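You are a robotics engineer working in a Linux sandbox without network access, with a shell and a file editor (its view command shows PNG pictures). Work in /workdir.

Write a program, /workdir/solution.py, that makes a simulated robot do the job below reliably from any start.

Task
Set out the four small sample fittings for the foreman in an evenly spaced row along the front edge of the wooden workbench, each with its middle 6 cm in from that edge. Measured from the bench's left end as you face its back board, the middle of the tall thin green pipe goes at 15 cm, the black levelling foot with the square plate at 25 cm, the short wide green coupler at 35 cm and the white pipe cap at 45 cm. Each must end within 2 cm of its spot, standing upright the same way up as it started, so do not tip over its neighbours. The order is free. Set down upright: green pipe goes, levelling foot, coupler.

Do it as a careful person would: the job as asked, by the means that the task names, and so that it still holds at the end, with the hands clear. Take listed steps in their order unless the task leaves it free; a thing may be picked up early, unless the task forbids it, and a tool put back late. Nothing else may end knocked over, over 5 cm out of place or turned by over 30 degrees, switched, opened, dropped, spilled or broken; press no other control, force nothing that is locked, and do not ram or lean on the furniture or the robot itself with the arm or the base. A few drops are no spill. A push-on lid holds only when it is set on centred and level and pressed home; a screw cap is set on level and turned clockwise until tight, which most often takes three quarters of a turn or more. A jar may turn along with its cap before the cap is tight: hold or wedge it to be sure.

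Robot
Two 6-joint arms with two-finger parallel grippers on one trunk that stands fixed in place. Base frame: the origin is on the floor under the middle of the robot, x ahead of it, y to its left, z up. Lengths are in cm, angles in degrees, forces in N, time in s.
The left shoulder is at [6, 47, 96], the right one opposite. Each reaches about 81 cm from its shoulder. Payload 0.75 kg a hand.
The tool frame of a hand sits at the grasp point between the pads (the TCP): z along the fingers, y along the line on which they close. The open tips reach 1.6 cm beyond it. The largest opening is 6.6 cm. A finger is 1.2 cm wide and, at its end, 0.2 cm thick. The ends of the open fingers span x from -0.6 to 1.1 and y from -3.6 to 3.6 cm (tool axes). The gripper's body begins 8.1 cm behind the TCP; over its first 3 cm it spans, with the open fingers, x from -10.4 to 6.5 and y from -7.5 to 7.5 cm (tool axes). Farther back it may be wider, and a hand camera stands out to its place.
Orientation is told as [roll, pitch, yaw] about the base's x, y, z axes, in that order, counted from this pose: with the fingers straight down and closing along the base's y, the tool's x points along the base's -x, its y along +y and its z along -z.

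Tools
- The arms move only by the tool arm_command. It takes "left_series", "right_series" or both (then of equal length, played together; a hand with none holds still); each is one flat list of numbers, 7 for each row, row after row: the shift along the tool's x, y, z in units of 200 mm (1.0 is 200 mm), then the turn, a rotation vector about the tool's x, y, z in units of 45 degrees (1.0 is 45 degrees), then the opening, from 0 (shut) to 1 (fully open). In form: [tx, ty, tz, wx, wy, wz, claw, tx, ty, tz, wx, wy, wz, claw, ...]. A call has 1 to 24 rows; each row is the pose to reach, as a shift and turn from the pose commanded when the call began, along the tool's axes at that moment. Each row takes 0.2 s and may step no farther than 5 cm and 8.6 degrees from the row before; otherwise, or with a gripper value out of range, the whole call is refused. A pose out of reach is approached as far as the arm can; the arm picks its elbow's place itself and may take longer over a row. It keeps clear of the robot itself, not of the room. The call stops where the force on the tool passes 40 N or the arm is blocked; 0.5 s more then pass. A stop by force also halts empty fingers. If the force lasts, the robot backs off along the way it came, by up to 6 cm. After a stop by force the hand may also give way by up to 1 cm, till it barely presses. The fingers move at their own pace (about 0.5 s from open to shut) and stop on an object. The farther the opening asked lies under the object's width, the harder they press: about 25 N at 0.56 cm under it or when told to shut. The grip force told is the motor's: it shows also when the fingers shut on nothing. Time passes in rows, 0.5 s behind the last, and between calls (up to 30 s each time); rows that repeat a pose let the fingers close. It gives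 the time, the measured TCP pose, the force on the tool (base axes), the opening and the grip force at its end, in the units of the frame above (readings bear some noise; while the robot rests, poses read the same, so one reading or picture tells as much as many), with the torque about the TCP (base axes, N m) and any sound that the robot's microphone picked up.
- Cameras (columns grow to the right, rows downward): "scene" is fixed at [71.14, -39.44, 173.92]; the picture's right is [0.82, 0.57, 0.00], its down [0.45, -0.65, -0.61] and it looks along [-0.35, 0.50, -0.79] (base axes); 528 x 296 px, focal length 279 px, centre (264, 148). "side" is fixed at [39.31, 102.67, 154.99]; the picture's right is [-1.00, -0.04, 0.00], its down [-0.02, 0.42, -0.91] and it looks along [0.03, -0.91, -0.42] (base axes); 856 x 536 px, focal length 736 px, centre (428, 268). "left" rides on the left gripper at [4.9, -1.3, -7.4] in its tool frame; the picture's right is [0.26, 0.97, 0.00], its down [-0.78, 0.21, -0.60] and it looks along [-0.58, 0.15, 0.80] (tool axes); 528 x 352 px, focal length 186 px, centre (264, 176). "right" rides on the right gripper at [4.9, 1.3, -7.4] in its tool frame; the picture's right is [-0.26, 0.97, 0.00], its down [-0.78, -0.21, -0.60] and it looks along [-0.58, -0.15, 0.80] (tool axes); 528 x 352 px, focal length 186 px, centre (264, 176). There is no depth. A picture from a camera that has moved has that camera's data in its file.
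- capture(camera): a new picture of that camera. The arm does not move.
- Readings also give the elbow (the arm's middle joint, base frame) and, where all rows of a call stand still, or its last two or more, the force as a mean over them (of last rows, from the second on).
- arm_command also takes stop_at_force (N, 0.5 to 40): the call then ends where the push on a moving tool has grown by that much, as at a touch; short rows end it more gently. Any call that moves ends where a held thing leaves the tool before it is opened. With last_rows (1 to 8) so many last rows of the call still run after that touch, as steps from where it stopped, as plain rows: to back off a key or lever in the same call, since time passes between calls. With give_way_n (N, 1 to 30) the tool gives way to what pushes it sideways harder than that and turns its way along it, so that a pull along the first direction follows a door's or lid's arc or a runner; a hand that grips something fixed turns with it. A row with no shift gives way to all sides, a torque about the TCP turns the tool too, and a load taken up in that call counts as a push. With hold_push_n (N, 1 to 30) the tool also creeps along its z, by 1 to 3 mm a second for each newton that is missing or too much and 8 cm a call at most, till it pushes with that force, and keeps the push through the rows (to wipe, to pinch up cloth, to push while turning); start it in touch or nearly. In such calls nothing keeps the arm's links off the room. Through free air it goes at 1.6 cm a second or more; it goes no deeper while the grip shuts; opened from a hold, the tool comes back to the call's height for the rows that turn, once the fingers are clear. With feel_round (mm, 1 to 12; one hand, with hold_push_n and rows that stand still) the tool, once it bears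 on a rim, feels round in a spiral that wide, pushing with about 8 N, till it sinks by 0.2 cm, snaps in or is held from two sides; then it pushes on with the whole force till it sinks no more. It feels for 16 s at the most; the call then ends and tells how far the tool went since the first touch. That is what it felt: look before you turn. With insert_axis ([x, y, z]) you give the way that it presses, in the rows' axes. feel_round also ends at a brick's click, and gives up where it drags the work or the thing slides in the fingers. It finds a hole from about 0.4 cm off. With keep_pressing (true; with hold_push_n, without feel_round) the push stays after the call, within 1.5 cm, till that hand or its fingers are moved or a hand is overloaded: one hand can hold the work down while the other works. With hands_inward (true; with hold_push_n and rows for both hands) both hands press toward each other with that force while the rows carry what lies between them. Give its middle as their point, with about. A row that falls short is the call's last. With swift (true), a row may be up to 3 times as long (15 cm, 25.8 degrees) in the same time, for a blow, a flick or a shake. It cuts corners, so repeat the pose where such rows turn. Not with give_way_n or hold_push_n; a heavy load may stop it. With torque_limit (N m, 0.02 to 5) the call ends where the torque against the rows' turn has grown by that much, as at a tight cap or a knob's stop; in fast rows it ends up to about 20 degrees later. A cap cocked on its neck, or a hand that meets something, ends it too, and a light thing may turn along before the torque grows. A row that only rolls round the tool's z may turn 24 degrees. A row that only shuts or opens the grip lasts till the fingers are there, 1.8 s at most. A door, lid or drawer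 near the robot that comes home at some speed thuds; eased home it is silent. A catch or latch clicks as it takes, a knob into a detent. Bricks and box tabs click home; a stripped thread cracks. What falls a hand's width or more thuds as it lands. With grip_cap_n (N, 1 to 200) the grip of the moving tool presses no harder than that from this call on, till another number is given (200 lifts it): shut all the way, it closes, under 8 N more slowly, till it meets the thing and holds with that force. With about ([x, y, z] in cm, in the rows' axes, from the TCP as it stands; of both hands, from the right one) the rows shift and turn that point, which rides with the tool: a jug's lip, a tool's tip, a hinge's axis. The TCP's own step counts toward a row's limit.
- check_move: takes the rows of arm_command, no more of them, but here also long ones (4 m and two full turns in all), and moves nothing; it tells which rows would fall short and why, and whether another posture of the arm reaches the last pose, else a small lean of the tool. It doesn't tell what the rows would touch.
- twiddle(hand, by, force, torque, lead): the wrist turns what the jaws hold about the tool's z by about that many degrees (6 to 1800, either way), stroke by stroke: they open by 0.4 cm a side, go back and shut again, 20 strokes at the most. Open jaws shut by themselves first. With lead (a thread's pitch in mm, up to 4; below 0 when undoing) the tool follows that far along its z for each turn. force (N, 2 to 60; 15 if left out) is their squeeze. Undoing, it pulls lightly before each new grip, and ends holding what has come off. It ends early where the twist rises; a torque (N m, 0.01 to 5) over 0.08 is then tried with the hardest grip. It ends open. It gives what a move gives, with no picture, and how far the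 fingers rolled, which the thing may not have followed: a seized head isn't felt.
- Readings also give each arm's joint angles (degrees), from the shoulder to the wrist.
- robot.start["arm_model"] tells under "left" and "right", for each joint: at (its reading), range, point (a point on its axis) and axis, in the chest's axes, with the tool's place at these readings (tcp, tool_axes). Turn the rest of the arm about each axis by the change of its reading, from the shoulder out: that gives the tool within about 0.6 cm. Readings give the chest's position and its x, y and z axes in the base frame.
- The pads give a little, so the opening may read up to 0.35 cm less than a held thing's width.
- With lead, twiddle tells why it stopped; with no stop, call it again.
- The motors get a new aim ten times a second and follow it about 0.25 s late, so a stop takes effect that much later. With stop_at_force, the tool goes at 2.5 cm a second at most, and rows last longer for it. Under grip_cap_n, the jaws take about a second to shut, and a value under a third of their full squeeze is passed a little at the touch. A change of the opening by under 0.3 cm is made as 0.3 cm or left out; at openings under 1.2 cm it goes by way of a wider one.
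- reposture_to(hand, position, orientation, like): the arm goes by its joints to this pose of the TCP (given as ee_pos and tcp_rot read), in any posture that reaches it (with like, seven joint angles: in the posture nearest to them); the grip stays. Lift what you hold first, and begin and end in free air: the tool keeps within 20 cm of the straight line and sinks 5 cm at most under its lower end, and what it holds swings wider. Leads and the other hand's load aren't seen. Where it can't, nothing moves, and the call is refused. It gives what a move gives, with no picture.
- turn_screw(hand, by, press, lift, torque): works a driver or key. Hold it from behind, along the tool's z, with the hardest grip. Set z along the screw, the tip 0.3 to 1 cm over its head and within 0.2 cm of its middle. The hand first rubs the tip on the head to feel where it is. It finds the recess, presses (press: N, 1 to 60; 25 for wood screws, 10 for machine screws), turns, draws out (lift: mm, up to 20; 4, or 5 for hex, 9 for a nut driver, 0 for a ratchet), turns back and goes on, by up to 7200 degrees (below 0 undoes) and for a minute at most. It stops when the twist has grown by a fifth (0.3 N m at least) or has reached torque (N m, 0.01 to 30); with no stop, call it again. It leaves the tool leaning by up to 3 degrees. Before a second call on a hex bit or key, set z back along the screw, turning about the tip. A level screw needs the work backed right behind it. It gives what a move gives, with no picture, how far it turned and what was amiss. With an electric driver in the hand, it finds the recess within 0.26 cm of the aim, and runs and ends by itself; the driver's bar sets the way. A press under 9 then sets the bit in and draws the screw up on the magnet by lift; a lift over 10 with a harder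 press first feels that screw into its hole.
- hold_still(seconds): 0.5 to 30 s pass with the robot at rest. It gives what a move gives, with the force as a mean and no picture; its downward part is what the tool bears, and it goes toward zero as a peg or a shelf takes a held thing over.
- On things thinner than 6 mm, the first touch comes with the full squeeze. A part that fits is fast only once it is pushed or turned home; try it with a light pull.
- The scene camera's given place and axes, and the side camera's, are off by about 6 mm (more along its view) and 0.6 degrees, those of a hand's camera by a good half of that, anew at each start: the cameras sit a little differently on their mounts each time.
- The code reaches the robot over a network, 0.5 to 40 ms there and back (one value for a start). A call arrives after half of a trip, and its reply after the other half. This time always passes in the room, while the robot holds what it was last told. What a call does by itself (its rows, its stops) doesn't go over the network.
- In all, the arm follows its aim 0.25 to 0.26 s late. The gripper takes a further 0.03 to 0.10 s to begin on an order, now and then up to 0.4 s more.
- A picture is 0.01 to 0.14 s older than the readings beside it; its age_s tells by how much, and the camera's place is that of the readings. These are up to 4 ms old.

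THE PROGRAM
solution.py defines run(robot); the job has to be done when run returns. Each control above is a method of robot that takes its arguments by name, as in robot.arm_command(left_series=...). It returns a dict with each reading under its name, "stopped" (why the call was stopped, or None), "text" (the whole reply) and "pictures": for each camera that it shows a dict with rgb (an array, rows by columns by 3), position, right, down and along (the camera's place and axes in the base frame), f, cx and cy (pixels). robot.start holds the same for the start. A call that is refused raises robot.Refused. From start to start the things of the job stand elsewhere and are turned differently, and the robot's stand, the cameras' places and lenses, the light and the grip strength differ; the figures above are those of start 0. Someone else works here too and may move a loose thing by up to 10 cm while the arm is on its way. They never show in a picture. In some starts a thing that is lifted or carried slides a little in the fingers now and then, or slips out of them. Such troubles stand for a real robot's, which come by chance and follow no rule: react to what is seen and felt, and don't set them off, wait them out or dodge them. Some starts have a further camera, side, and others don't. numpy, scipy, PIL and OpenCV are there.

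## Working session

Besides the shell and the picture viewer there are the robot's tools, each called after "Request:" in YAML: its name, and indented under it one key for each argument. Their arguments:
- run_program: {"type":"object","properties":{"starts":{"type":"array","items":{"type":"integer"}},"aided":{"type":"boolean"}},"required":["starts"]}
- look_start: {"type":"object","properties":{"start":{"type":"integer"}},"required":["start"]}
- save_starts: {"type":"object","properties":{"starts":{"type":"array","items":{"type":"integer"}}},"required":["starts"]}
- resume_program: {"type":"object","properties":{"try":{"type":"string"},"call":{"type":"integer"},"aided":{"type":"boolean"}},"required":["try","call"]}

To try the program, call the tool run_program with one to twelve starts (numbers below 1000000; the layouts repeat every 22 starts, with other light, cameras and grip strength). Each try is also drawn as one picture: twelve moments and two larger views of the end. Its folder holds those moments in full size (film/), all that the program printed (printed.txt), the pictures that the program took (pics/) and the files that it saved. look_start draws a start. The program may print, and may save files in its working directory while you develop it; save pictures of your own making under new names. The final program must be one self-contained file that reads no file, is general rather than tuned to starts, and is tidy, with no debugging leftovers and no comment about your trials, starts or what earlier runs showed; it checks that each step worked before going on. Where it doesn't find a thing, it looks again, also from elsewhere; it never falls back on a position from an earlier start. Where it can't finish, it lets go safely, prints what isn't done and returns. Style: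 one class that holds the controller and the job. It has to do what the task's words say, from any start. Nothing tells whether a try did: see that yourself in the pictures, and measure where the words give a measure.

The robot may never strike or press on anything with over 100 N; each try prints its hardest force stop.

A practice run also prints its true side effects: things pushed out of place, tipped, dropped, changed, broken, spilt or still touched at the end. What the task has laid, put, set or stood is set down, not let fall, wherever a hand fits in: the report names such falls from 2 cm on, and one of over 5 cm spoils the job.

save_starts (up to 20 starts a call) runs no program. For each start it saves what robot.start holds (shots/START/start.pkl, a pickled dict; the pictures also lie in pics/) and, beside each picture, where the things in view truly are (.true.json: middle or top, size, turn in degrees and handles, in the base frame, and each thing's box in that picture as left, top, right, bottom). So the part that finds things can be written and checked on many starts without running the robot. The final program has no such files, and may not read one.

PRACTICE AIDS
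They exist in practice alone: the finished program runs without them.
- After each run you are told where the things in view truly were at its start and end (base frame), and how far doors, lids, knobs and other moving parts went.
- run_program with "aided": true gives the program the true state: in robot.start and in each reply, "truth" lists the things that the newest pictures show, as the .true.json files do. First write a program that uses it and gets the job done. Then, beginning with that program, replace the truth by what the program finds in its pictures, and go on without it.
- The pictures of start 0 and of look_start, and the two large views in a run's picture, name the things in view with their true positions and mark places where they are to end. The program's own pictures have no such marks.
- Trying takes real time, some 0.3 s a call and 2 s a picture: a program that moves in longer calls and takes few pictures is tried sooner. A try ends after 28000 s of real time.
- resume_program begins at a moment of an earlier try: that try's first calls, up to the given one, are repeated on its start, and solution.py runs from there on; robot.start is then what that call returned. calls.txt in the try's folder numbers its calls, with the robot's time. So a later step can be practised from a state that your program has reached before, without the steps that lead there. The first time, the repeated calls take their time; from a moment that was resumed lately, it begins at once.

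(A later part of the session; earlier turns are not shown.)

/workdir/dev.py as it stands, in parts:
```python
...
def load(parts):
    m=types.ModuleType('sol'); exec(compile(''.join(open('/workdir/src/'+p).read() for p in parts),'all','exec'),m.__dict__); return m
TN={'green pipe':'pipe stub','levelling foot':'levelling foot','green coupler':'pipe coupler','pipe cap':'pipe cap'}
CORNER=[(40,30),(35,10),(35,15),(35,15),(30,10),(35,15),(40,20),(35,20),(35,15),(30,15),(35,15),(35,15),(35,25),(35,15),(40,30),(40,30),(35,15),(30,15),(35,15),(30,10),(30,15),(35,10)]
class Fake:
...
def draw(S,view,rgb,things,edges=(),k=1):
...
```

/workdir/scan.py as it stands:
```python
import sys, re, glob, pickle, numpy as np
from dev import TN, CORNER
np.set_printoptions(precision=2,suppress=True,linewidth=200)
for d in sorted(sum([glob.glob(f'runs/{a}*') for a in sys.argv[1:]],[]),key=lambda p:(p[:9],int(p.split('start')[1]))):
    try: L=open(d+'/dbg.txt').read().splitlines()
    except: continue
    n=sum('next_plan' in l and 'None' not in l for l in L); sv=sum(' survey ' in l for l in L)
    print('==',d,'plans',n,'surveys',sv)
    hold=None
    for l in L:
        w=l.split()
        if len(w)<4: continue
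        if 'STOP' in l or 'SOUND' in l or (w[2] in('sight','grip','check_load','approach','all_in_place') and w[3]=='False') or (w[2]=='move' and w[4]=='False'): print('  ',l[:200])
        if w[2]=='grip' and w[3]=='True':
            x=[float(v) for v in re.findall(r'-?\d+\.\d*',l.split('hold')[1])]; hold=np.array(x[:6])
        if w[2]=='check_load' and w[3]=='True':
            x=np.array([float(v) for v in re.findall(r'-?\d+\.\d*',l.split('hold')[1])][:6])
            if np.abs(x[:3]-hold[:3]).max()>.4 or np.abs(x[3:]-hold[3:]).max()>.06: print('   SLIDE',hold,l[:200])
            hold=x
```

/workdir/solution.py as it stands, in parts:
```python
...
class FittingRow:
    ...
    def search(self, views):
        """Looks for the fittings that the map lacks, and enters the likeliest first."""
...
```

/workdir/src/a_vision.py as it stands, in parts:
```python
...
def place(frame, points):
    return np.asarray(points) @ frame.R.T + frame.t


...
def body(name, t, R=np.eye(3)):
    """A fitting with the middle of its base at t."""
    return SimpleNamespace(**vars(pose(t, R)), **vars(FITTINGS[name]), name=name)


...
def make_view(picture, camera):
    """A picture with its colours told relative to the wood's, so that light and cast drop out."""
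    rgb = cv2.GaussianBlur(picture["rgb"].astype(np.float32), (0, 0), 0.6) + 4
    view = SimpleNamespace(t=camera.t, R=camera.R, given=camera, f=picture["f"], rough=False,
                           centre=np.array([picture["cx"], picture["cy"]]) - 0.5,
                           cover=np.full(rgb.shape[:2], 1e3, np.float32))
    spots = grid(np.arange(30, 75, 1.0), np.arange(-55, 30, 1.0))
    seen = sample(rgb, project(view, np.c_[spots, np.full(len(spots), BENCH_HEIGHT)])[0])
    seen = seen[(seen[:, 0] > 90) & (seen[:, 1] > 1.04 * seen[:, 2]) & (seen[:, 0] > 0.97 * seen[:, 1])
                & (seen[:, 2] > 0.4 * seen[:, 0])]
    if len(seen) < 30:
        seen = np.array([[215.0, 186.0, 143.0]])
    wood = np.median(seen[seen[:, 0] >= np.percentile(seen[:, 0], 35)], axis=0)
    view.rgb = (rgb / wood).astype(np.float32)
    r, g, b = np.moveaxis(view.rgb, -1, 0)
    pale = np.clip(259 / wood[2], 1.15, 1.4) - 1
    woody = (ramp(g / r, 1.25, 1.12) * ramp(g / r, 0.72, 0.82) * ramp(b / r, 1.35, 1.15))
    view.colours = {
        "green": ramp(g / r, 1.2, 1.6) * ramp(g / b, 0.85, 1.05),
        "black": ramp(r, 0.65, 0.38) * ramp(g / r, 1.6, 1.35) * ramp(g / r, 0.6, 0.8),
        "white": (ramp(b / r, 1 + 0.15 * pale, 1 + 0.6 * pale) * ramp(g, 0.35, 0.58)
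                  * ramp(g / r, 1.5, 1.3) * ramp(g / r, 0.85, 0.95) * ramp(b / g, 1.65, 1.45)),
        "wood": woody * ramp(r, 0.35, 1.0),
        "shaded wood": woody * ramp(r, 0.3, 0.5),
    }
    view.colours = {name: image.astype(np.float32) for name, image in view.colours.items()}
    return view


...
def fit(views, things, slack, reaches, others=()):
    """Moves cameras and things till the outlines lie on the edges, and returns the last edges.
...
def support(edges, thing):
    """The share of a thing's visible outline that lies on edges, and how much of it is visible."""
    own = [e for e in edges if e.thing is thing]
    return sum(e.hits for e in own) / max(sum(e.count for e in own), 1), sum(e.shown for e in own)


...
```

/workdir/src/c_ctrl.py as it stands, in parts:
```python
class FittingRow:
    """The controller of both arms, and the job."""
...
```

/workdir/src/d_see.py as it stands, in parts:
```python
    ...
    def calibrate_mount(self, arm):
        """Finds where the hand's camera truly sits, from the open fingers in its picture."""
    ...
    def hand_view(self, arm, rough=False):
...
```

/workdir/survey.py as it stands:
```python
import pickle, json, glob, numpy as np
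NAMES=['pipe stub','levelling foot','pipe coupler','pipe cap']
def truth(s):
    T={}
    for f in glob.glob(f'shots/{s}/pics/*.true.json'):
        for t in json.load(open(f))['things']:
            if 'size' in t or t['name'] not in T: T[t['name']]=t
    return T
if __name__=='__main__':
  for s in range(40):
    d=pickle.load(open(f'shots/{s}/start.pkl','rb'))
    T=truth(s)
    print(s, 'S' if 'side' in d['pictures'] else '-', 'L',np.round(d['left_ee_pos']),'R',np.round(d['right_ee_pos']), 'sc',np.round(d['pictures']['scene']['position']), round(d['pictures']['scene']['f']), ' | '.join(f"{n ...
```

Request:
run_program:
  starts: [12,14,15,16,17,18,19,20,21,35]

```text
start 12: the program ran to its end; ended at 252 s after 178 calls; force stops 0; side effects: none; picture: runs/009_start12/film.png
truly, at the start (base frame, cm): pipe stub middle [60.2, 16.8, 94.5], turned 40.0 degrees; framing bench top top [78.0, -95.0, 90.0], turned -90.0 degrees; levelling foot middle [55.4, -9.1, 93.7], turned 88.0 degrees; pipe coupler middle [46.9, -23.3, 92.1], turned 87.0 degrees; pipe cap middle [45.0, -15.7, 91.8], turned 4.0 degrees; drill driver chuck middle [66.9, -34.0, 111.7], turned to -0.0 degrees (shut 0.0, open 360.0); moisture meter power button middle [67.2, -11.3, 93.5], slid to -0.0 (shut 0.0, open 0.4); moisture meter middle [69.6, -10.9, 91.5], turned -80.0 degrees; laser distance meter clear button middle [66.2, 1.4, 93.3], slid to -0.0 (shut 0.0, open 0.4); drill driver trigger middle [72.4, -32.0, 106.6], slid to -0.0 (shut 0.0, open 0.8); drill driver battery latch middle [69.1, -33.1, 93.8], turned to 0.0 degrees (shut 0.0, open 50.0)
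truly, at the end (base frame, cm): pipe stub middle [41.0, 9.6, 94.5], turned 21.0 degrees; framing bench top top [78.0, -95.0, 90.0], turned -90.0 degrees; levelling foot middle [41.4, 0.4, 93.7], turned 104.0 degrees; pipe coupler middle [41.1, -9.6, 92.1], turned 171.0 degrees; pipe cap middle [41.3, -20.0, 91.8], turned 19.0 degrees
truly, parts that move: drill driver chuck turns from 0 (shut) to 360 (open) degrees: -0 at the start, -0 to -0 on the way, -0 at the end; moisture meter power button slides from 0 (shut) to 4 (open) mm: -0 at the start, -0 to -0 on the way, -0 at the end; laser distance meter clear button slides from 0 (shut) to 4 (open) mm: -0 at the start, -0 to -0 on the way, -0 at the end; drill driver trigger slides from 0 (shut) to 8 (open) mm: -0 at the start, -0 to -0 on the way, -0 at the end; drill driver battery latch turns from 0 (shut) to 50 (open) degrees: 0 at the start, 0 to 0 on the way, 0 at the end; laser distance meter measure button slides from 0 (shut) to 4 (open) mm: -0 at the start, -0 to -0 on the way, -0 at the end; laser level switch turns from 0 (shut) to 50 (open) degrees: -0 at the start, -0 to -0 on the way, -0 at the end; spare battery latch turns from 0 (shut) to 50 (open) degrees: -0 at the start, -0 to -0 on the way, -0 at the end
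Done: the green pipe is 0.4 cm from its spot.
Done: the levelling foot is 0.5 cm from its spot.
Done: the green coupler is 0.4 cm from its spot.
Done: the pipe cap is 0.3 cm from its spot.

start 14: the program ran to its end; ended at 253 s after 179 calls; force stops 0; side effects: none; picture: runs/009_start14/film.png
truly, at the start (base frame, cm): pipe stub middle [61.7, 14.3, 94.5], turned -100.0 degrees; levelling foot middle [48.8, 0.4, 93.7], turned 103.0 degrees; pipe coupler middle [51.9, -26.1, 92.1], turned -165.0 degrees; pipe cap middle [55.1, -7.9, 91.8], turned -18.0 degrees; drill driver chuck middle [71.9, -29.0, 111.7], turned to -0.0 degrees (shut 0.0, open 360.0)
truly, at the end (base frame, cm): pipe stub middle [46.2, 14.9, 94.5], turned -109.0 degrees; levelling foot middle [46.2, 5.0, 93.7], turned 103.0 degrees; pipe coupler middle [46.0, -4.7, 92.1], turned -143.0 degrees; pipe cap middle [46.1, -14.2, 91.8], turned -17.0 degrees
truly, parts that move: drill driver chuck turns from 0 (shut) to 360 (open) degrees: -0 at the start, -0 to -0 on the way, -0 at the end; laser distance meter clear button slides from 0 (shut) to 4 (open) mm: -0 at the start, -0 to -0 on the way, -0 at the end; laser distance meter measure button slides from 0 (shut) to 4 (open) mm: -0 at the start, -0 to -0 on the way, -0 at the end; laser level switch turns from 0 (shut) to 50 (open) degrees: -0 at the start, -0 to -0 on the way, -0 at the end; moisture meter power button slides from 0 (shut) to 4 (open) mm: -0 at the start, -0 to -0 on the way, -0 at the end; drill driver trigger slides from 0 (shut) to 8 (open) mm: -0 at the start, -0 to -0 on the way, -0 at the end; drill driver battery latch turns from 0 (shut) to 50 (open) degrees: 0 at the start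, 0 to 0 on the way, 0 at the end; drill driver direction switch slides from 0 (shut) to 12 (open) mm: 0 at the start, 0 to 0 on the way, 0 at the end
Done: the green pipe is 0.2 cm from its spot.
Done: the levelling foot is 0.2 cm from its spot.
Done: the green coupler is 0.2 cm from its spot.
Done: the pipe cap is 0.7 cm from its spot.

start 15: the program ran to its end; ended at 256 s after 176 calls; force stops 0; side effects: none; picture: runs/009_start15/film.png
truly, at the start (base frame, cm): pipe stub middle [50.7, 8.4, 94.5], turned 97.0 degrees; levelling foot middle [50.1, -3.1, 93.7], turned -68.0 degrees; pipe coupler middle [52.4, -26.3, 92.1], turned -137.0 degrees; pipe cap middle [56.6, -13.7, 91.8], turned 118.0 degrees
truly, at the end (base frame, cm): pipe stub middle [46.4, 14.9, 94.5], turned 100.0 degrees; framing bench top top [83.0, -90.0, 90.0], turned -90.0 degrees; levelling foot middle [46.3, 5.5, 93.7], turned -61.0 degrees; pipe coupler middle [45.9, -4.6, 92.1], turned -105.0 degrees; pipe cap middle [46.0, -14.4, 91.8], turned 125.0 degrees
truly, parts that move: left screw slides from 0 (shut) to 31 (open) mm: 0 at the start, 0 to 0 on the way, 0 at the end; laser distance meter clear button slides from 0 (shut) to 4 (open) mm: -0 at the start, -0 to -0 on the way, -0 at the end; laser distance meter measure button slides from 0 (shut) to 4 (open) mm: -0 at the start, -0 to -0 on the way, -0 at the end; laser level switch turns from 0 (shut) to 50 (open) degrees: -0 at the start, -0 to -0 on the way, -0 at the end; moisture meter power button slides from 0 (shut) to 4 (open) mm: -0 at the start, -0 to -0 on the way, -0 at the end; drill driver chuck turns from 0 (shut) to 360 (open) degrees: -0 at the start, -0 to -0 on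 the way, -0 at the end; drill driver trigger slides from 0 (shut) to 8 (open) mm: -0 at the start, -0 to -0 on the way, -0 at the end; drill driver battery latch turns from 0 (shut) to 50 (open) degrees: 0 at the start, 0 to 0 on the way, 0 at the end
Done: the green pipe is 0.5 cm from its spot.
Done: the levelling foot is 0.5 cm from its spot.
Done: the green coupler is 0.3 cm from its spot.
Done: the pipe cap is 0.4 cm from its spot.

start 16: the program ran to its end; ended at 243 s after 168 calls; force stops 0; side effects: none; picture: runs/009_start16/film.png
truly, at the start (base frame, cm): pipe stub middle [56.7, 8.7, 94.5], turned 122.0 degrees; levelling foot middle [57.4, -8.1, 93.7], turned 138.0 degrees; pipe coupler middle [60.1, -34.3, 92.1], turned 116.0 degrees; pipe cap middle [55.0, -23.5, 91.8], turned 27.0 degrees; drill driver chuck middle [66.9, -44.0, 111.7], turned to -0.0 degrees (shut 0.0, open 360.0); drill driver trigger middle [72.4, -42.0, 106.6], slid to -0.0 (shut 0.0, open 0.8); drill driver battery latch middle [69.1, -43.1, 93.8], turned to 0.0 degrees (shut 0.0, open 50.0); moisture meter power button middle [67.2, -21.3, 93.5], slid to -0.0 (shut 0.0, open 0.4); drill driver direction switch middle [74.5, -41.8, 108.5], slid to 0.0 (shut 0.0, open 1.2); drill driver middle [75.8, -40.7, 104.9], turned 110.0 degrees; moisture meter middle [69.6, -20.9, 91.5], turned -80.0 degrees; battery pack middle [75.0, -41.0, 92.6], turned 110.0 degrees; laser distance meter clear button middle [66.2, -8.6, 93.3], slid to -0.0 (shut 0.0, open 0.4); laser distance meter measure button middle [69.2, -8.9, 93.3], slid to -0.0 (shut 0.0, open 0.4)
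truly, at the end (base frame, cm): pipe stub middle [41.2, -0.1, 94.5], turned 104.0 degrees; levelling foot middle [41.2, -9.8, 93.7], turned 148.0 degrees; pipe coupler middle [41.0, -19.9, 92.1], turned 153.0 degrees; pipe cap middle [41.0, -29.9, 91.8], turned 29.0 degrees
truly, parts that move: drill driver chuck turns from 0 (shut) to 360 (open) degrees: -0 at the start, -0 to -0 on the way, -0 at the end; drill driver trigger slides from 0 (shut) to 8 (open) mm: -0 at the start, -0 to -0 on the way, -0 at the end; drill driver battery latch turns from 0 (shut) to 50 (open) degrees: 0 at the start, 0 to 0 on the way, 0 at the end; moisture meter power button slides from 0 (shut) to 4 (open) mm: -0 at the start, -0 to -0 on the way, -0 at the end; drill driver direction switch slides from 0 (shut) to 12 (open) mm: 0 at the start, 0 to 0 on the way, 0 at the end; laser distance meter clear button slides from 0 (shut) to 4 (open) mm: -0 at the start, -0 to -0 on the way, -0 at the end; laser distance meter measure button slides from 0 (shut) to 4 (open) mm: -0 at the start, -0 to -0 on the way, -0 at the end; laser level switch turns from 0 (shut) to 50 (open) degrees: -0 at the start, -0 to -0 on the way, -0 at the end
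Done: the green pipe is 0.2 cm from its spot.
Done: the levelling foot is 0.2 cm from its spot.
Done: the green coupler is 0.0 cm from its spot.
Done: the pipe cap is 0.1 cm from its spot.

start 17: the program ran to its end; ended at 228 s after 167 calls; force stops 0; side effects: none; picture: runs/009_start17/film.png
truly, at the start (base frame, cm): pipe stub middle [39.5, 5.8, 94.5], turned 60.0 degrees; framing bench top top [73.0, -105.0, 90.0], turned -90.0 degrees; levelling foot middle [39.0, -17.1, 93.7], turned -179.0 degrees; pipe coupler middle [35.9, -33.0, 92.1], turned 8.0 degrees; pipe cap middle [53.1, -28.2, 91.8], turned -99.0 degrees; drill driver chuck middle [61.9, -44.0, 111.7], turned to -0.0 degrees (shut 0.0, open 360.0); drill driver trigger middle [67.4, -42.0, 106.6], slid to -0.0 (shut 0.0, open 0.8); moisture meter power button middle [62.2, -21.3, 93.5], slid to -0.0 (shut 0.0, open 0.4); drill driver direction switch middle [69.4, -41.9, 108.5], slid to 0.0 (shut 0.0, open 1.2); drill driver battery latch middle [64.1, -43.1, 93.8], turned to 0.0 degrees (shut 0.0, open 50.0); drill driver middle [70.8, -40.7, 104.9], turned 110.0 degrees; moisture meter middle [64.6, -20.9, 91.5], turned -80.0 degrees; laser distance meter clear button middle [61.2, -8.6, 93.3], slid to -0.0 (shut 0.0, open 0.4); battery pack middle [70.0, -41.0, 92.6], turned 110.0 degrees; laser distance meter measure button middle [64.2, -8.9, 93.3], slid to -0.0 (shut 0.0, open 0.4); laser distance meter middle [65.0, -9.0, 91.4], turned -96.0 degrees
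truly, at the end (base frame, cm): pipe stub middle [36.1, -0.5, 94.5], turned 54.0 degrees; framing bench top top [73.0, -105.0, 90.0], turned -90.0 degrees; levelling foot middle [36.3, -9.9, 93.7], turned -170.0 degrees; pipe coupler middle [36.2, -20.1, 92.1], turned 23.0 degrees; pipe cap middle [36.2, -29.9, 91.8], turned -91.0 degrees
truly, parts that move: drill driver chuck turns from 0 (shut) to 360 (open) degrees: -0 at the start, -0 to -0 on the way, -0 at the end; drill driver trigger slides from 0 (shut) to 8 (open) mm: -0 at the start, -0 to -0 on the way, -0 at the end; moisture meter power button slides from 0 (shut) to 4 (open) mm: -0 at the start, -0 to -0 on the way, -0 at the end; drill driver direction switch slides from 0 (shut) to 12 (open) mm: 0 at the start, 0 to 0 on the way, 0 at the end; drill driver battery latch turns from 0 (shut) to 50 (open) degrees: 0 at the start, 0 to 0 on the way, 0 at the end; laser distance meter clear button slides from 0 (shut) to 4 (open) mm: -0 at the start, -0 to -0 on the way, -0 at the end; laser distance meter measure button slides from 0 (shut) to 4 (open) mm: -0 at the start, -0 to -0 on the way, -0 at the end; laser level switch turns from 0 (shut) to 50 (open) degrees: -0 at the start, -0 to -0 on the way, -0 at the end
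Done: the green pipe is 0.4 cm from its spot.
Done: the levelling foot is 0.3 cm from its spot.
Done: the green coupler is 0.2 cm from its spot.
Done: the pipe cap is 0.4 cm from its spot.

start 18: the program ran to its end; ended at 238 s after 169 calls; force stops 0; side effects: none; picture: runs/009_start18/film.png
truly, at the start (base frame, cm): pipe stub middle [60.1, 11.3, 94.5], turned 36.0 degrees; levelling foot middle [49.8, -11.4, 93.7], turned -47.0 degrees; pipe coupler middle [44.6, -38.6, 92.1], turned -162.0 degrees; pipe cap middle [52.2, -23.6, 91.8], turned 107.0 degrees; drill driver chuck middle [66.9, -44.0, 111.7], turned to -0.0 degrees (shut 0.0, open 360.0); moisture meter power button middle [67.2, -21.3, 93.5], slid to -0.0 (shut 0.0, open 0.4)
truly, at the end (base frame, cm): pipe stub middle [41.2, -0.2, 94.5], turned 15.0 degrees; levelling foot middle [41.0, -9.6, 93.7], turned -37.0 degrees; pipe coupler middle [41.0, -19.1, 92.1], turned -129.0 degrees; pipe cap middle [41.4, -29.7, 91.8], turned 106.0 degrees
truly, parts that move: drill driver chuck turns from 0 (shut) to 360 (open) degrees: -0 at the start, -0 to -0 on the way, -0 at the end; moisture meter power button slides from 0 (shut) to 4 (open) mm: -0 at the start, -0 to -0 on the way, -0 at the end; laser distance meter clear button slides from 0 (shut) to 4 (open) mm: -0 at the start, -0 to -0 on the way, -0 at the end; laser distance meter measure button slides from 0 (shut) to 4 (open) mm: -0 at the start, -0 to -0 on the way, -0 at the end; drill driver trigger slides from 0 (shut) to 8 (open) mm: -0 at the start, -0 to -0 on the way, -0 at the end; drill driver direction switch slides from 0 (shut) to 12 (open) mm: 0 at the start, 0 to 0 on the way, 0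 at the end; drill driver battery latch turns from 0 (shut) to 50 (open) degrees: 0 at the start, 0 to 0 on the way, 0 at the end; spare battery latch turns from 0 (shut) to 50 (open) degrees: -0 at the start, -0 to -0 on the way, -0 at the end
Done: the green pipe is 0.3 cm from its spot.
Done: the levelling foot is 0.2 cm from its spot.
Done: the green coupler is 0.7 cm from its spot.
Done: the pipe cap is 0.5 cm from its spot.

start 19: the program ran to its end; ended at 229 s after 168 calls; force stops 0; side effects: none; picture: runs/009_start19/film.png
truly, at the start (base frame, cm): pipe stub middle [37.3, -15.3, 94.5], turned -54.0 degrees; levelling foot middle [44.0, -22.5, 93.7], turned 141.0 degrees; pipe coupler middle [44.7, -43.8, 92.1], turned -25.0 degrees; pipe cap middle [41.1, -32.1, 91.8], turned -20.0 degrees; drill driver chuck middle [61.9, -49.0, 111.7], turned to -0.0 degrees (shut 0.0, open 360.0); drill driver trigger middle [67.4, -47.0, 106.6], slid to -0.0 (shut 0.0, open 0.8); drill driver battery latch middle [64.1, -48.1, 93.8], turned to 0.0 degrees (shut 0.0, open 50.0); drill driver direction switch middle [69.5, -46.8, 108.5], slid to 0.0 (shut 0.0, open 1.2); drill driver middle [70.8, -45.7, 104.9], turned 110.0 degrees; moisture meter power button middle [62.2, -26.3, 93.5], slid to -0.0 (shut 0.0, open 0.4); battery pack middle [70.0, -46.0, 92.6], turned 110.0 degrees; left screw middle [64.5, -70.0, 98.1], slid to 0.0 (shut 0.0, open 3.1); moisture meter middle [64.6, -25.9, 91.5], turned -80.0 degrees; laser distance meter clear button middle [61.2, -13.6, 93.3], slid to -0.0 (shut 0.0, open 0.4)
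truly, at the end (base frame, cm): pipe stub middle [36.4, -4.4, 94.5], turned -35.0 degrees; levelling foot middle [36.3, -15.0, 93.7], turned 155.0 degrees; pipe coupler middle [36.2, -24.8, 92.1], turned 31.0 degrees; pipe cap middle [36.4, -34.8, 91.8], turned -23.0 degrees
truly, parts that move: drill driver chuck turns from 0 (shut) to 360 (open) degrees: -0 at the start, -0 to -0 on the way, -0 at the end; drill driver trigger slides from 0 (shut) to 8 (open) mm: -0 at the start, -0 to -0 on the way, -0 at the end; drill driver battery latch turns from 0 (shut) to 50 (open) degrees: 0 at the start, 0 to 0 on the way, 0 at the end; drill driver direction switch slides from 0 (shut) to 12 (open) mm: 0 at the start, 0 to 0 on the way, 0 at the end; moisture meter power button slides from 0 (shut) to 4 (open) mm: -0 at the start, -0 to -0 on the way, -0 at the end; left screw slides from 0 (shut) to 31 (open) mm: 0 at the start, 0 to 0 on the way, 0 at the end; laser distance meter clear button slides from 0 (shut) to 4 (open) mm: -0 at the start, -0 to -0 on the way, -0 at the end; laser distance meter measure button slides from 0 (shut) to 4 (open) mm: -0 at the start, -0 to -0 on the way, -0 at the end
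Done: the green pipe is 0.7 cm from its spot.
Done: the levelling foot is 0.4 cm from its spot.
Done: the green coupler is 0.2 cm from its spot.
Done: the pipe cap is 0.4 cm from its spot.

start 20: the program ran to its end; ended at 234 s after 169 calls; force stops 0; side effects: none; picture: runs/009_start20/film.png
truly, at the start (base frame, cm): pipe stub middle [37.6, 8.8, 94.5], turned -24.0 degrees; levelling foot middle [47.5, -12.8, 93.7], turned 172.0 degrees; pipe coupler middle [46.7, -38.6, 92.1], turned -149.0 degrees; pipe cap middle [50.2, -23.3, 91.8], turned 129.0 degrees; drill driver chuck middle [61.9, -44.0, 111.7], turned to -0.0 degrees (shut 0.0, open 360.0); drill driver trigger middle [67.4, -42.0, 106.6], slid to -0.0 (shut 0.0, open 0.8); drill driver battery latch middle [64.1, -43.1, 93.8], turned to 0.0 degrees (shut 0.0, open 50.0); drill driver direction switch middle [69.5, -41.8, 108.5], slid to 0.0 (shut 0.0, open 1.2); drill driver middle [70.8, -40.7, 104.9], turned 110.0 degrees; moisture meter power button middle [62.2, -21.3, 93.5], slid to -0.0 (shut 0.0, open 0.4); battery pack middle [70.0, -41.0, 92.6], turned 110.0 degrees; moisture meter middle [64.6, -20.9, 91.5], turned -80.0 degrees; laser distance meter clear button middle [61.2, -8.6, 93.3], slid to -0.0 (shut 0.0, open 0.4); laser distance meter measure button middle [64.2, -8.9, 93.3], slid to -0.0 (shut 0.0, open 0.4); laser distance meter middle [65.0, -9.0, 91.4], turned -96.0 degrees; spare battery latch middle [78.0, -26.6, 91.4], turned to -0.0 degrees (shut 0.0, open 50.0)
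truly, at the end (base frame, cm): pipe stub middle [36.4, -0.6, 94.5], turned -29.0 degrees; levelling foot middle [36.0, -9.8, 93.7], turned -176.0 degrees; pipe coupler middle [36.0, -20.0, 92.1], turned -117.0 degrees; pipe cap middle [36.1, -29.7, 91.8], turned 131.0 degrees
truly, parts that move: drill driver chuck turns from 0 (shut) to 360 (open) degrees: -0 at the start, -0 to -0 on the way, -0 at the end; drill driver trigger slides from 0 (shut) to 8 (open) mm: -0 at the start, -0 to -0 on the way, -0 at the end; drill driver battery latch turns from 0 (shut) to 50 (open) degrees: 0 at the start, 0 to 0 on the way, 0 at the end; drill driver direction switch slides from 0 (shut) to 12 (open) mm: 0 at the start, 0 to 0 on the way, 0 at the end; moisture meter power button slides from 0 (shut) to 4 (open) mm: -0 at the start, -0 to -0 on the way, -0 at the end; laser distance meter clear button slides from 0 (shut) to 4 (open) mm: -0 at the start, -0 to -0 on the way, -0 at the end; laser distance meter measure button slides from 0 (shut) to 4 (open) mm: -0 at the start, -0 to -0 on the way, -0 at the end; spare battery latch turns from 0 (shut) to 50 (open) degrees: -0 at the start, -0 to -0 on the way, -0 at the end
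Done: the green pipe is 0.7 cm from its spot.
Done: the levelling foot is 0.3 cm from its spot.
Done: the green coupler is 0.0 cm from its spot.
Done: the pipe cap is 0.3 cm from its spot.

start 21: the program ran to its end; ended at 239 s after 169 calls; force stops 0; side effects: none; picture: runs/009_start21/film.png
truly, at the start (base frame, cm): pipe stub middle [57.5, 7.9, 94.5], turned 35.0 degrees; framing bench top top [78.0, -110.0, 90.0], turned -90.0 degrees; levelling foot middle [47.4, -14.4, 93.7], turned -52.0 degrees; pipe coupler middle [59.1, -38.7, 92.1], turned -71.0 degrees; pipe cap middle [48.9, -25.8, 91.8], turned -134.0 degrees; drill driver chuck middle [66.9, -49.0, 111.7], turned to -0.0 degrees (shut 0.0, open 360.0); moisture meter power button middle [67.2, -26.3, 93.5], slid to -0.0 (shut 0.0, open 0.4); drill driver trigger middle [72.4, -47.0, 106.6], slid to -0.0 (shut 0.0, open 0.8); moisture meter middle [69.6, -25.9, 91.5], turned -80.0 degrees; laser distance meter clear button middle [66.2, -13.6, 93.3], slid to -0.0 (shut 0.0, open 0.4)
truly, at the end (base frame, cm): pipe stub middle [40.8, -5.3, 94.5], turned 13.0 degrees; framing bench top top [78.0, -110.0, 90.0], turned -90.0 degrees; levelling foot middle [41.0, -14.7, 93.7], turned -48.0 degrees; pipe coupler middle [41.1, -24.8, 92.1], turned -24.0 degrees; pipe cap middle [41.3, -34.6, 91.8], turned -141.0 degrees
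truly, parts that move: drill driver chuck turns from 0 (shut) to 360 (open) degrees: -0 at the start, -0 to -0 on the way, -0 at the end; moisture meter power button slides from 0 (shut) to 4 (open) mm: -0 at the start, -0 to -0 on the way, -0 at the end; drill driver trigger slides from 0 (shut) to 8 (open) mm: -0 at the start, -0 to -0 on the way, -0 at the end; laser distance meter clear button slides from 0 (shut) to 4 (open) mm: -0 at the start, -0 to -0 on the way, -0 at the end; laser distance meter measure button slides from 0 (shut) to 4 (open) mm: -0 at the start, -0 to -0 on the way, -0 at the end; drill driver direction switch slides from 0 (shut) to 12 (open) mm: 0 at the start, 0 to 0 on the way, 0 at the end; drill driver battery latch turns from 0 (shut) to 50 (open) degrees: 0 at the start, 0 to 0 on the way, 0 at the end; laser level switch turns from 0 (shut) to 50 (open) degrees: -0 at the start, -0 to -0 on the way, -0 at the end
Done: the green pipe is 0.4 cm from its spot.
Done: the levelling foot is 0.1 cm from its spot.
Done: the green coupler is 0.1 cm from its spot.
Done: the pipe cap is 0.4 cm from its spot.

start 35: the program ran to its end; ended at 241 s after 168 calls; force stops 0; side effects: none; picture: runs/009_start35/film.png
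truly, at the start (base frame, cm): pipe stub middle [56.4, 10.5, 94.5], turned -93.0 degrees; levelling foot middle [58.1, -8.2, 93.7], turned 72.0 degrees; pipe coupler middle [54.1, -38.0, 92.1], turned 156.0 degrees; pipe cap middle [48.2, -23.4, 91.8], turned 171.0 degrees; drill driver chuck middle [66.9, -44.0, 111.7], turned to -0.0 degrees (shut 0.0, open 360.0); moisture meter power button middle [67.2, -21.3, 93.5], slid to -0.0 (shut 0.0, open 0.4); moisture meter middle [69.6, -20.9, 91.5], turned -80.0 degrees; drill driver trigger middle [72.4, -42.0, 106.6], slid to -0.0 (shut 0.0, open 0.8); drill driver battery latch middle [69.1, -43.1, 93.8], turned to 0.0 degrees (shut 0.0, open 50.0); laser distance meter clear button middle [66.2, -8.6, 93.3], slid to -0.0 (shut 0.0, open 0.4); drill driver direction switch middle [74.4, -41.9, 108.5], slid to 0.0 (shut 0.0, open 1.2); drill driver middle [75.8, -40.7, 104.9], turned 110.0 degrees; laser distance meter measure button middle [69.2, -8.9, 93.3], slid to -0.0 (shut 0.0, open 0.4); laser distance meter middle [70.0, -9.0, 91.4], turned -96.0 degrees; battery pack middle [75.0, -41.0, 92.6], turned 110.0 degrees
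truly, at the end (base frame, cm): pipe stub middle [41.1, -0.3, 94.5], turned -112.0 degrees; levelling foot middle [41.1, -9.8, 93.7], turned 82.0 degrees; pipe coupler middle [41.1, -19.9, 92.1], turned -154.0 degrees; pipe cap middle [41.5, -29.6, 91.8], turned 168.0 degrees
truly, parts that move: drill driver chuck turns from 0 (shut) to 360 (open) degrees: -0 at the start, -0 to -0 on the way, -0 at the end; moisture meter power button slides from 0 (shut) to 4 (open) mm: -0 at the start, -0 to -0 on the way, -0 at the end; drill driver trigger slides from 0 (shut) to 8 (open) mm: -0 at the start, -0 to -0 on the way, -0 at the end; drill driver battery latch turns from 0 (shut) to 50 (open) degrees: 0 at the start, 0 to 0 on the way, 0 at the end; laser distance meter clear button slides from 0 (shut) to 4 (open) mm: -0 at the start, -0 to -0 on the way, -0 at the end; drill driver direction switch slides from 0 (shut) to 12 (open) mm: 0 at the start, 0 to 0 on the way, 0 at the end; laser distance meter measure button slides from 0 (shut) to 4 (open) mm: -0 at the start, -0 to -0 on the way, -0 at the end; laser level switch turns from 0 (shut) to 50 (open) degrees: -0 at the start, -0 to -0 on the way, -0 at the end
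Done: the green pipe is 0.3 cm from its spot.
Done: the levelling foot is 0.2 cm from its spot.
Done: the green coupler is 0.1 cm from its spot.
Done: the pipe cap is 0.6 cm from its spot.
```

```bash
cd /workdir && cp solution.py v/solution_009.py && python3 scan.py 009; cat > err.py <<'EOF'
import sys,glob,re,numpy as np
np.set_printoptions(precision=2,suppress=True,linewidth=200)
E=[];W={};Sg={}
for d in sum([glob.glob(f'runs/{a}*') for a in sys.argv[1:]],[]):
    L=open(d+'/dbg.txt').read().splitlines()
    for i,l in enumerate(L):
        if ' approach True' in l: E.append([[float(v) for v in re.findall(r'-?\d+\.\d*',L[i-k].split('err')[1])[:3]] for k in(3,2,1)])
        if ' grip True' in l: w=float(l.split()[5]); W.setdefault(round(w),[]).append(w)
        m=re.search(r"(sight|check_load) True \('(.*?)', ([\d.]+), ([\d.]+)",l)
        if m: Sg.setdefault((m[1],m[2]),[]).append((float(m[3]),float(m[4])))
E=np.array(E); print('std',E.std(0),'max',np.abs(E).max(0)); print({k:(min(v),max(v)) for k,v in W.items()})
for k,v in sorted(Sg.items()): print(k,np.percentile(v,[0,5,50],axis=0).T.ravel())
EOF
python3 err.py 009
```

```text
== runs/009_start12 plans 4 surveys 2
== runs/009_start14 plans 4 surveys 2
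   SLIDE [ 1.31  0.    2.39 -0.43 -0.   -0.91] 143 190s check_load True ('pler', 0.76, 0.68) w 3.15 hold [ 1.37 -0.03  2.69] [-0.36 -0.09 -0.93] base [ 51.91 -25.83  91.7 ] true [None, None]
== runs/009_start15 plans 4 surveys 2
   SLIDE [ 1.42 -0.    2.42 -0.43  0.   -0.9 ] 141 193s check_load True ('pler', 0.7, 0.71) w 3.16 hold [1.35 0.1  2.74] [-0.39 -0.13 -0.91] base [ 52.55 -26.61  91.87] true [None, None]
== runs/009_start16 plans 4 surveys 2
== runs/009_start17 plans 4 surveys 2
== runs/009_start18 plans 4 surveys 2
== runs/009_start19 plans 4 surveys 2
== runs/009_start20 plans 4 surveys 2
   SLIDE [ 3.26 -0.    5.33 -0.5   0.   -0.86] 104 141s check_load True ('pipe', 0.98, 0.78) w 2.35 hold [ 4.2  -0.02  6.87] [-0.48  0.   -0.88] base [37.52  8.87 90.31] true [None, None]
== runs/009_start21 plans 4 surveys 2
   SLIDE [ 3.14  0.02  5.53 -0.47 -0.   -0.88] 105 144s check_load True ('pipe', 0.89, 0.7) w 2.38 hold [3.84 0.03 6.38] [-0.51 -0.   -0.86] base [41.29 -5.28 90.81] true [None, None]
== runs/009_start35 plans 4 surveys 2
   SLIDE [ 1.29  0.    2.51 -0.43 -0.   -0.9 ] 135 185s check_load True ('pler', 0.76, 0.62) w 3.28 hold [1.15 0.01 2.93] [-0.37 -0.03 -0.93] base [ 54.38 -38.05  91.73] true [None, None]
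   SLIDE [ 1.15  0.01  2.93 -0.37 -0.03 -0.93] 138 191s check_load True ('pler', 0.84, 0.61) w 3.28 hold [ 1.28 -0.01  2.8 ] [-0.45 -0.03 -0.89] base [ 41.4  -19.96  91.97] true [None, None]
std [[0.05 0.07 0.07]
 [0.08 0.08 0.11]
 [0.06 0.07 0.08]] max [[0.15 0.15 0.17]
 [0.23 0.23 0.42]
 [0.17 0.2  0.26]]
{5: (5.0, 5.21), 2: (2.32, 2.42), 3: (3.15, 3.29)}
('check_load', ' cap') [0.37 0.37 0.66 0.71 0.71 0.74]
('check_load', 'foot') [0.78 0.83 0.91 0.64 0.64 0.77]
('check_load', 'pipe') [0.87 0.89 0.94 0.6  0.6  0.64]
('check_load', 'pler') [0.7  0.7  0.79 0.55 0.56 0.61]
('sight', ' cap') [0.64 0.65 0.76 1.   1.   1.  ]
('sight', 'foot') [0.87 0.88 0.99 0.91 0.95 1.  ]
('sight', 'pipe') [0.7  0.89 0.95 1.   1.   1.  ]
('sight', 'pler') [0.7  0.74 0.94 1.   1.   1.  ]
```

Request:
save_starts:
  starts: [101,222,333,1004,2505,5006,10007,20008,50009,100010,123456,200012,300013,400014,500015,654321,700017,800018,900019,999999]

```text
shots/101: start.pkl, pics/000_scene.true.json, pics/000_right.true.json, pics/000_left.true.json, pics/000_side.true.json
shots/222: start.pkl, pics/000_scene.true.json, pics/000_right.true.json, pics/000_left.true.json, pics/000_side.true.json
shots/333: start.pkl, pics/000_scene.true.json, pics/000_right.true.json, pics/000_left.true.json, pics/000_side.true.json
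shots/1004: start.pkl, pics/000_scene.true.json, pics/000_right.true.json, pics/000_left.true.json, pics/000_side.true.json
shots/2505: start.pkl, pics/000_scene.true.json, pics/000_right.true.json, pics/000_left.true.json, pics/000_side.true.json
shots/5006: start.pkl, pics/000_scene.true.json, pics/000_right.true.json, pics/000_left.true.json, pics/000_side.true.json
shots/10007: start.pkl, pics/000_scene.true.json, pics/000_right.true.json, pics/000_left.true.json, pics/000_side.true.json
shots/20008: start.pkl, pics/000_scene.true.json, pics/000_right.true.json, pics/000_left.true.json, pics/000_side.true.json
shots/50009: start.pkl, pics/000_scene.true.json, pics/000_right.true.json, pics/000_left.true.json, pics/000_side.true.json
shots/100010: start.pkl, pics/000_scene.true.json, pics/000_right.true.json, pics/000_left.true.json, pics/000_side.true.json
shots/123456: start.pkl, pics/000_scene.true.json, pics/000_right.true.json, pics/000_left.true.json, pics/000_side.true.json
shots/200012: start.pkl, pics/000_scene.true.json, pics/000_right.true.json, pics/000_left.true.json, pics/000_side.true.json
shots/300013: start.pkl, pics/000_scene.true.json, pics/000_right.true.json, pics/000_left.true.json, pics/000_side.true.json
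shots/400014: start.pkl, pics/000_scene.true.json, pics/000_right.true.json, pics/000_left.true.json, pics/000_side.true.json
shots/500015: start.pkl, pics/000_scene.true.json, pics/000_right.true.json, pics/000_left.true.json, pics/000_side.true.json
shots/654321: start.pkl, pics/000_scene.true.json, pics/000_right.true.json, pics/000_left.true.json, pics/000_side.true.json
shots/700017: start.pkl, pics/000_scene.true.json, pics/000_right.true.json, pics/000_left.true.json, pics/000_side.true.json
shots/800018: start.pkl, pics/000_scene.true.json, pics/000_right.true.json, pics/000_left.true.json, pics/000_side.true.json
shots/900019: start.pkl, pics/000_scene.true.json, pics/000_right.true.json, pics/000_left.true.json, pics/000_side.true.json
shots/999999: start.pkl, pics/000_scene.true.json, pics/000_right.true.json, pics/000_left.true.json, pics/000_side.true.json
```

```bash
cd /workdir && awk '$1>=100 && $1<=120' runs/009_start20/dbg.txt | cut -c1-190; ls runs/009_start20/pics | grep -E "^(09[5-9]|10[0-9]|11[0-9])_(left|right).png" | tr '\n' ' '; python3 - <<'EOF'
import pickle,cv2,numpy as np
ims=[]
for d,ns in (('009_start20',(104,)),('009_start21',(105,)),('009_start15',(141,))):
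    st,L,M=pickle.load(open(f'/workdir/runs/{d}/log.pkl','rb'))
    caps=[i+1 for i,(nm,k,o) in enumerate(L) if nm=='capture' and k['camera'] in('left','right')]
    i=caps.index(ns[0]); sel=caps[i-1:i+2] if d!='009_start21' else caps[i-2:i+1]
    for n in sel:
        im=list(L[n-1][2]['pictures'].values())[0]['rgb'][:,:,::-1].copy(); cv2.putText(im,f'{d} {n}',(5,20),0,.6,(0,255,255),2); ims.append(im)
cv2.imwrite('/workdir/v/m1.png',np.vstack([np.hstack(ims[i:i+3]) for i in(0,3,6)]))
EOF
```

```text
100 136s move l True to [37.44  9.35 97.17] err [ 0.04  0.05 -0.11] [ 0.1 -0.1 -0.2] F [-9.1, 11.7, -0.7] w 6.6
101 137s move l True to [37.76  8.96 96.3 ] err [-0.05 -0.03 -0.09] [ 0.1 -0.  -0.2] F [-9.2, 10.4, -0.3] w 6.6
101 137s approach True
102 139s grip True w 2.35 f 21.9 hold (array([ 3.26, -0.  ,  5.33]), array([-0.5 ,  0.  , -0.86]))
103 141s move l True to [37.72  8.75 98.45] err [-0.04 -0.01 -0.09] [0.1 0.2 0.1] F [1.3, 0.0, -9.3] w 2.35
104 141s check_load True ('pipe', 0.98, 0.78) w 2.35 hold [ 4.2  -0.02  6.87] [-0.48  0.   -0.88] base [37.52  8.87 90.31] true [None, None]
105 143s move l True to [36.22  0.   98.5 ] err [0.12 0.14 0.12] [ 0.   0.  -0.1] F [-9.0, 15.1, -2.9] w 2.33
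106 143s check_load True ('pipe', 0.98, 0.78) w 2.33 hold [ 4.21 -0.02  6.88] [-0.49  0.   -0.87] base [36.22  0.31 90.56] true [None, None]
107 144s move l True to [36.39 -0.28 99.26] err [-0.16  0.04  0.02] [-0.1 -0.1 -0.1] F [-10.5, 15.2, -4.7] w 2.33
108 145s move l True to [36.39 -0.28 98.96] err [-0.06 -0.09  0.04] [-0.   0.  -0.2] F [-11.3, 15.4, -4.8] w 2.33
109 146s move l True to [36.39 -0.28 98.66] err [ 0.03 -0.1   0.08] [-0.2 -0.1 -0.3] F [-0.2, -1.0, 4.7] w 2.33
110 146s move l True to [36.39 -0.28 98.36] err [ 0.01 -0.06 -0.01] [-0.   0.  -0.3] F [0.3, -2.9, 6.2] w 2.33
111 147s move l True to [36.39 -0.28 98.06] err [ 0.12 -0.04  0.07] [-0.1 -0.  -0.3] F [0.0, -3.3, 7.4] w 2.33
112 148s move l True to [36.39 -0.28 97.76] err [ 0.17 -0.13  0.36] [-0.4 -0.2 -0.3] F [2.8, -3.6, 10.5] w 2.33
113 149s move l True to [36.39 -0.28 97.46] err [ 0.23 -0.24  0.63] [-0.8 -0.4 -0.2] F [5.6, -7.9, 14.8] w 2.33
114 149s move l True to [36.63 -0.53 98.09] err [ 0.   -0.02  0.01] [-0.1 -0.1 -0. ] F [-4.7, 9.2, 3.8] w 2.33
116 156s move l True to [ 34.96   1.95 103.3 ] err [-0.1  -0.17 -0.18] [ 0.1  0.1 -0. ] F [10.8, -14.3, -0.7] w 6.6
117 156s sight True ('pipe', 0.95, 1.0) shift [-0.17 -0.31  0.47] twist [ 0.3 -1.7  0.5] at [36.64 -0.49] true None
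118 157s move l True to [ 34.26   2.51 105.  ] err [-0.12 -0.02 -0.21] [ 0.3  0.2 -0. ] F [4.0, -7.2, -4.6] w 6.6
120 164s move l True to [ 18.99  69.51 111.  ] err [ 0.25  0.02 -0.01] [-0.5 -2.  -0.8] F [-4.0, -8.0, -7.8] w 6.6
098_right.png 109_left.png 111_left.png 115_left.png 
```

View /workdir/v/m1.png

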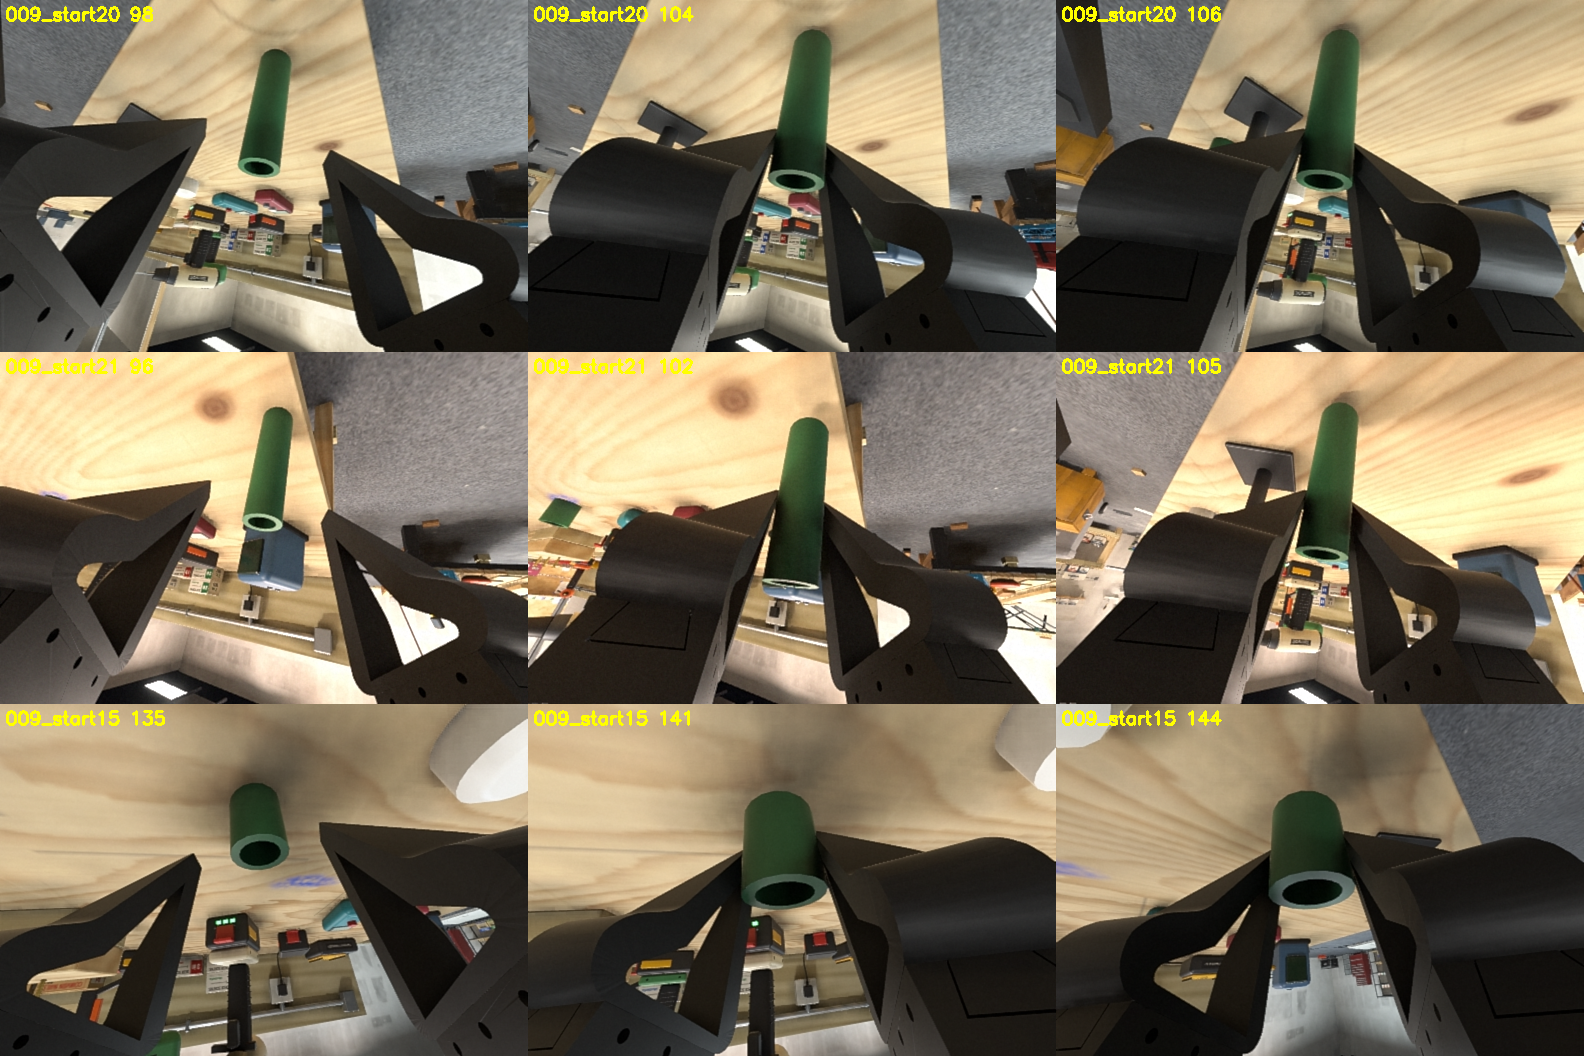

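```bash
cd /workdir && cat > moved2.py <<'EOF'
import sys,glob,re
from dev import *
from survey import truth
for d in sorted(sum([glob.glob(f'runs/{a}*') for a in sys.argv[1:]],[])):
    s=int(d.split('start')[1]); T={**truth(s%22+22),**truth(s%22)}; C=np.array(CORNER[s%22])
    l=next(l for l in open(d+'/dbg.txt') if ' survey ' in l); e=[]
    for n,k in TN.items():
        m=re.search(re.escape(n[-4:])+r' \[(.*?)\]',l); e.append(np.array(m[1].split(),float)-(np.array(T[k]['centre'][:2])-C) if m else [99,99])
    print(s,np.abs(e).max().round(2),end=' | ')
EOF
python3 moved2.py 009; echo
cat > thold.py <<'EOF'
from dev import *
import glob,re
S=load(['a_vision.py','b_arm.py','c_ctrl.py','d_see.py'])
SIG=eval(sys.argv[1]); R={}; crops=[]
for d in sorted(glob.glob('runs/00[789]*')):
    st,L,M=pickle.load(open(d+'/log.pkl','rb')); F=Fake(st); j=S.FittingRow(F)
    for a in j.arms: j.calibrate_mount(a)
    for l in open(d+'/dbg.txt'):
        w=l.split()
        if w[2]=='next_plan' and w[3]!='None': name=w[3]+' '+w[4]; arm=j.arms[w[5]=='right']
        if w[2]=='grip': x=np.array([float(v) for v in re.findall(r'-?\d+\.\d*',l.split('hold')[1])])
        if w[2]=='check_load' and 'foot' not in name:
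            n=int(w[0]); j.reading=L[n-2][2]; F.pics[arm.side]=L[n-1][2]['pictures'][arm.side]
            v=j.hand_view(arm); v.t,v.R=arm.mount.t,arm.mount.R
            z=x[3:6]/np.linalg.norm(x[3:6]); t=S.body(name,x[:3],S.Rotation.align_vectors(z,[0,0,1])[0].as_matrix())
            g0=S.place(t,t.grip*S.UP); sup=S.support(S.fit([v],[t],[(t,SIG)],(20,12,6,3,3)),t)
            dg=S.place(t,t.grip*S.UP)-g0
            R.setdefault(name,[]).append([dg@np.cross(z,[0,1,0]),dg[1],dg@z,*np.degrees(np.cross(z,t.R[:,2]))[:2],sup[0]])
            if d[-11:] in('009_start15','009_start14','008_start8') or len(crops)<3:
                crops.append(draw(S,v,F.pics[arm.side]['rgb'],[t],k=2)[30:500,300:760])
for k,v in R.items(): print(k,len(v),'\n',np.percentile(v,[0,10,50,90,100],axis=0))
crops=crops[-12:]; cv2.imwrite('v/m1.png',cv2.resize(np.vstack([np.hstack(crops[i:i+4]) for i in(0,4,8)]),None,fx=.7,fy=.7,interpolation=cv2.INTER_AREA))
EOF
sed -i 's/ramp(g \/ b, 0.85, 1.05)/ramp(g \/ b, 0.76, 0.9)/' src/a_vision.py; python3 thold.py "(1.0,0.15,1.0,1.5,8,1.5)"
```

```text
12 0.19 | 14 0.31 | 15 0.33 | 16 0.12 | 17 0.1 | 18 0.37 | 19 0.27 | 20 0.25 | 21 0.17 | 35 0.25 | 
green pipe 44 
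 [[-0.32 -0.07 -1.18 -0.93 -5.02  0.75]
 [-0.05 -0.04 -0.2  -0.63 -4.26  0.9 ]
 [ 0.08 -0.    0.02 -0.18 -1.3   0.96]
 [ 0.26  0.03  0.13  0.06  0.18  0.98]
 [ 0.37  0.07  0.3   0.81  6.12  1.  ]]
pipe cap 44 
 [[-0.17 -0.07 -0.21 -0.48 -3.68  0.37]
 [-0.12 -0.06 -0.09 -0.24 -2.44  0.5 ]
 [-0.04 -0.03 -0.   -0.03 -1.29  0.69]
 [ 0.04  0.01  0.06  0.31 -0.09  0.76]
 [ 0.24  0.03  0.09  0.53  1.9   0.82]]
green coupler 46 
 [[-0.29 -0.11 -0.34 -0.48 -2.77  0.68]
 [-0.23 -0.08 -0.26 -0.35 -1.3   0.74]
 [-0.1  -0.04 -0.16 -0.22  1.38  0.85]
 [ 0.11 -0.    0.29  0.02  2.25  0.92]
 [ 0.28  0.03  0.34  0.24  3.2   0.95]]
```

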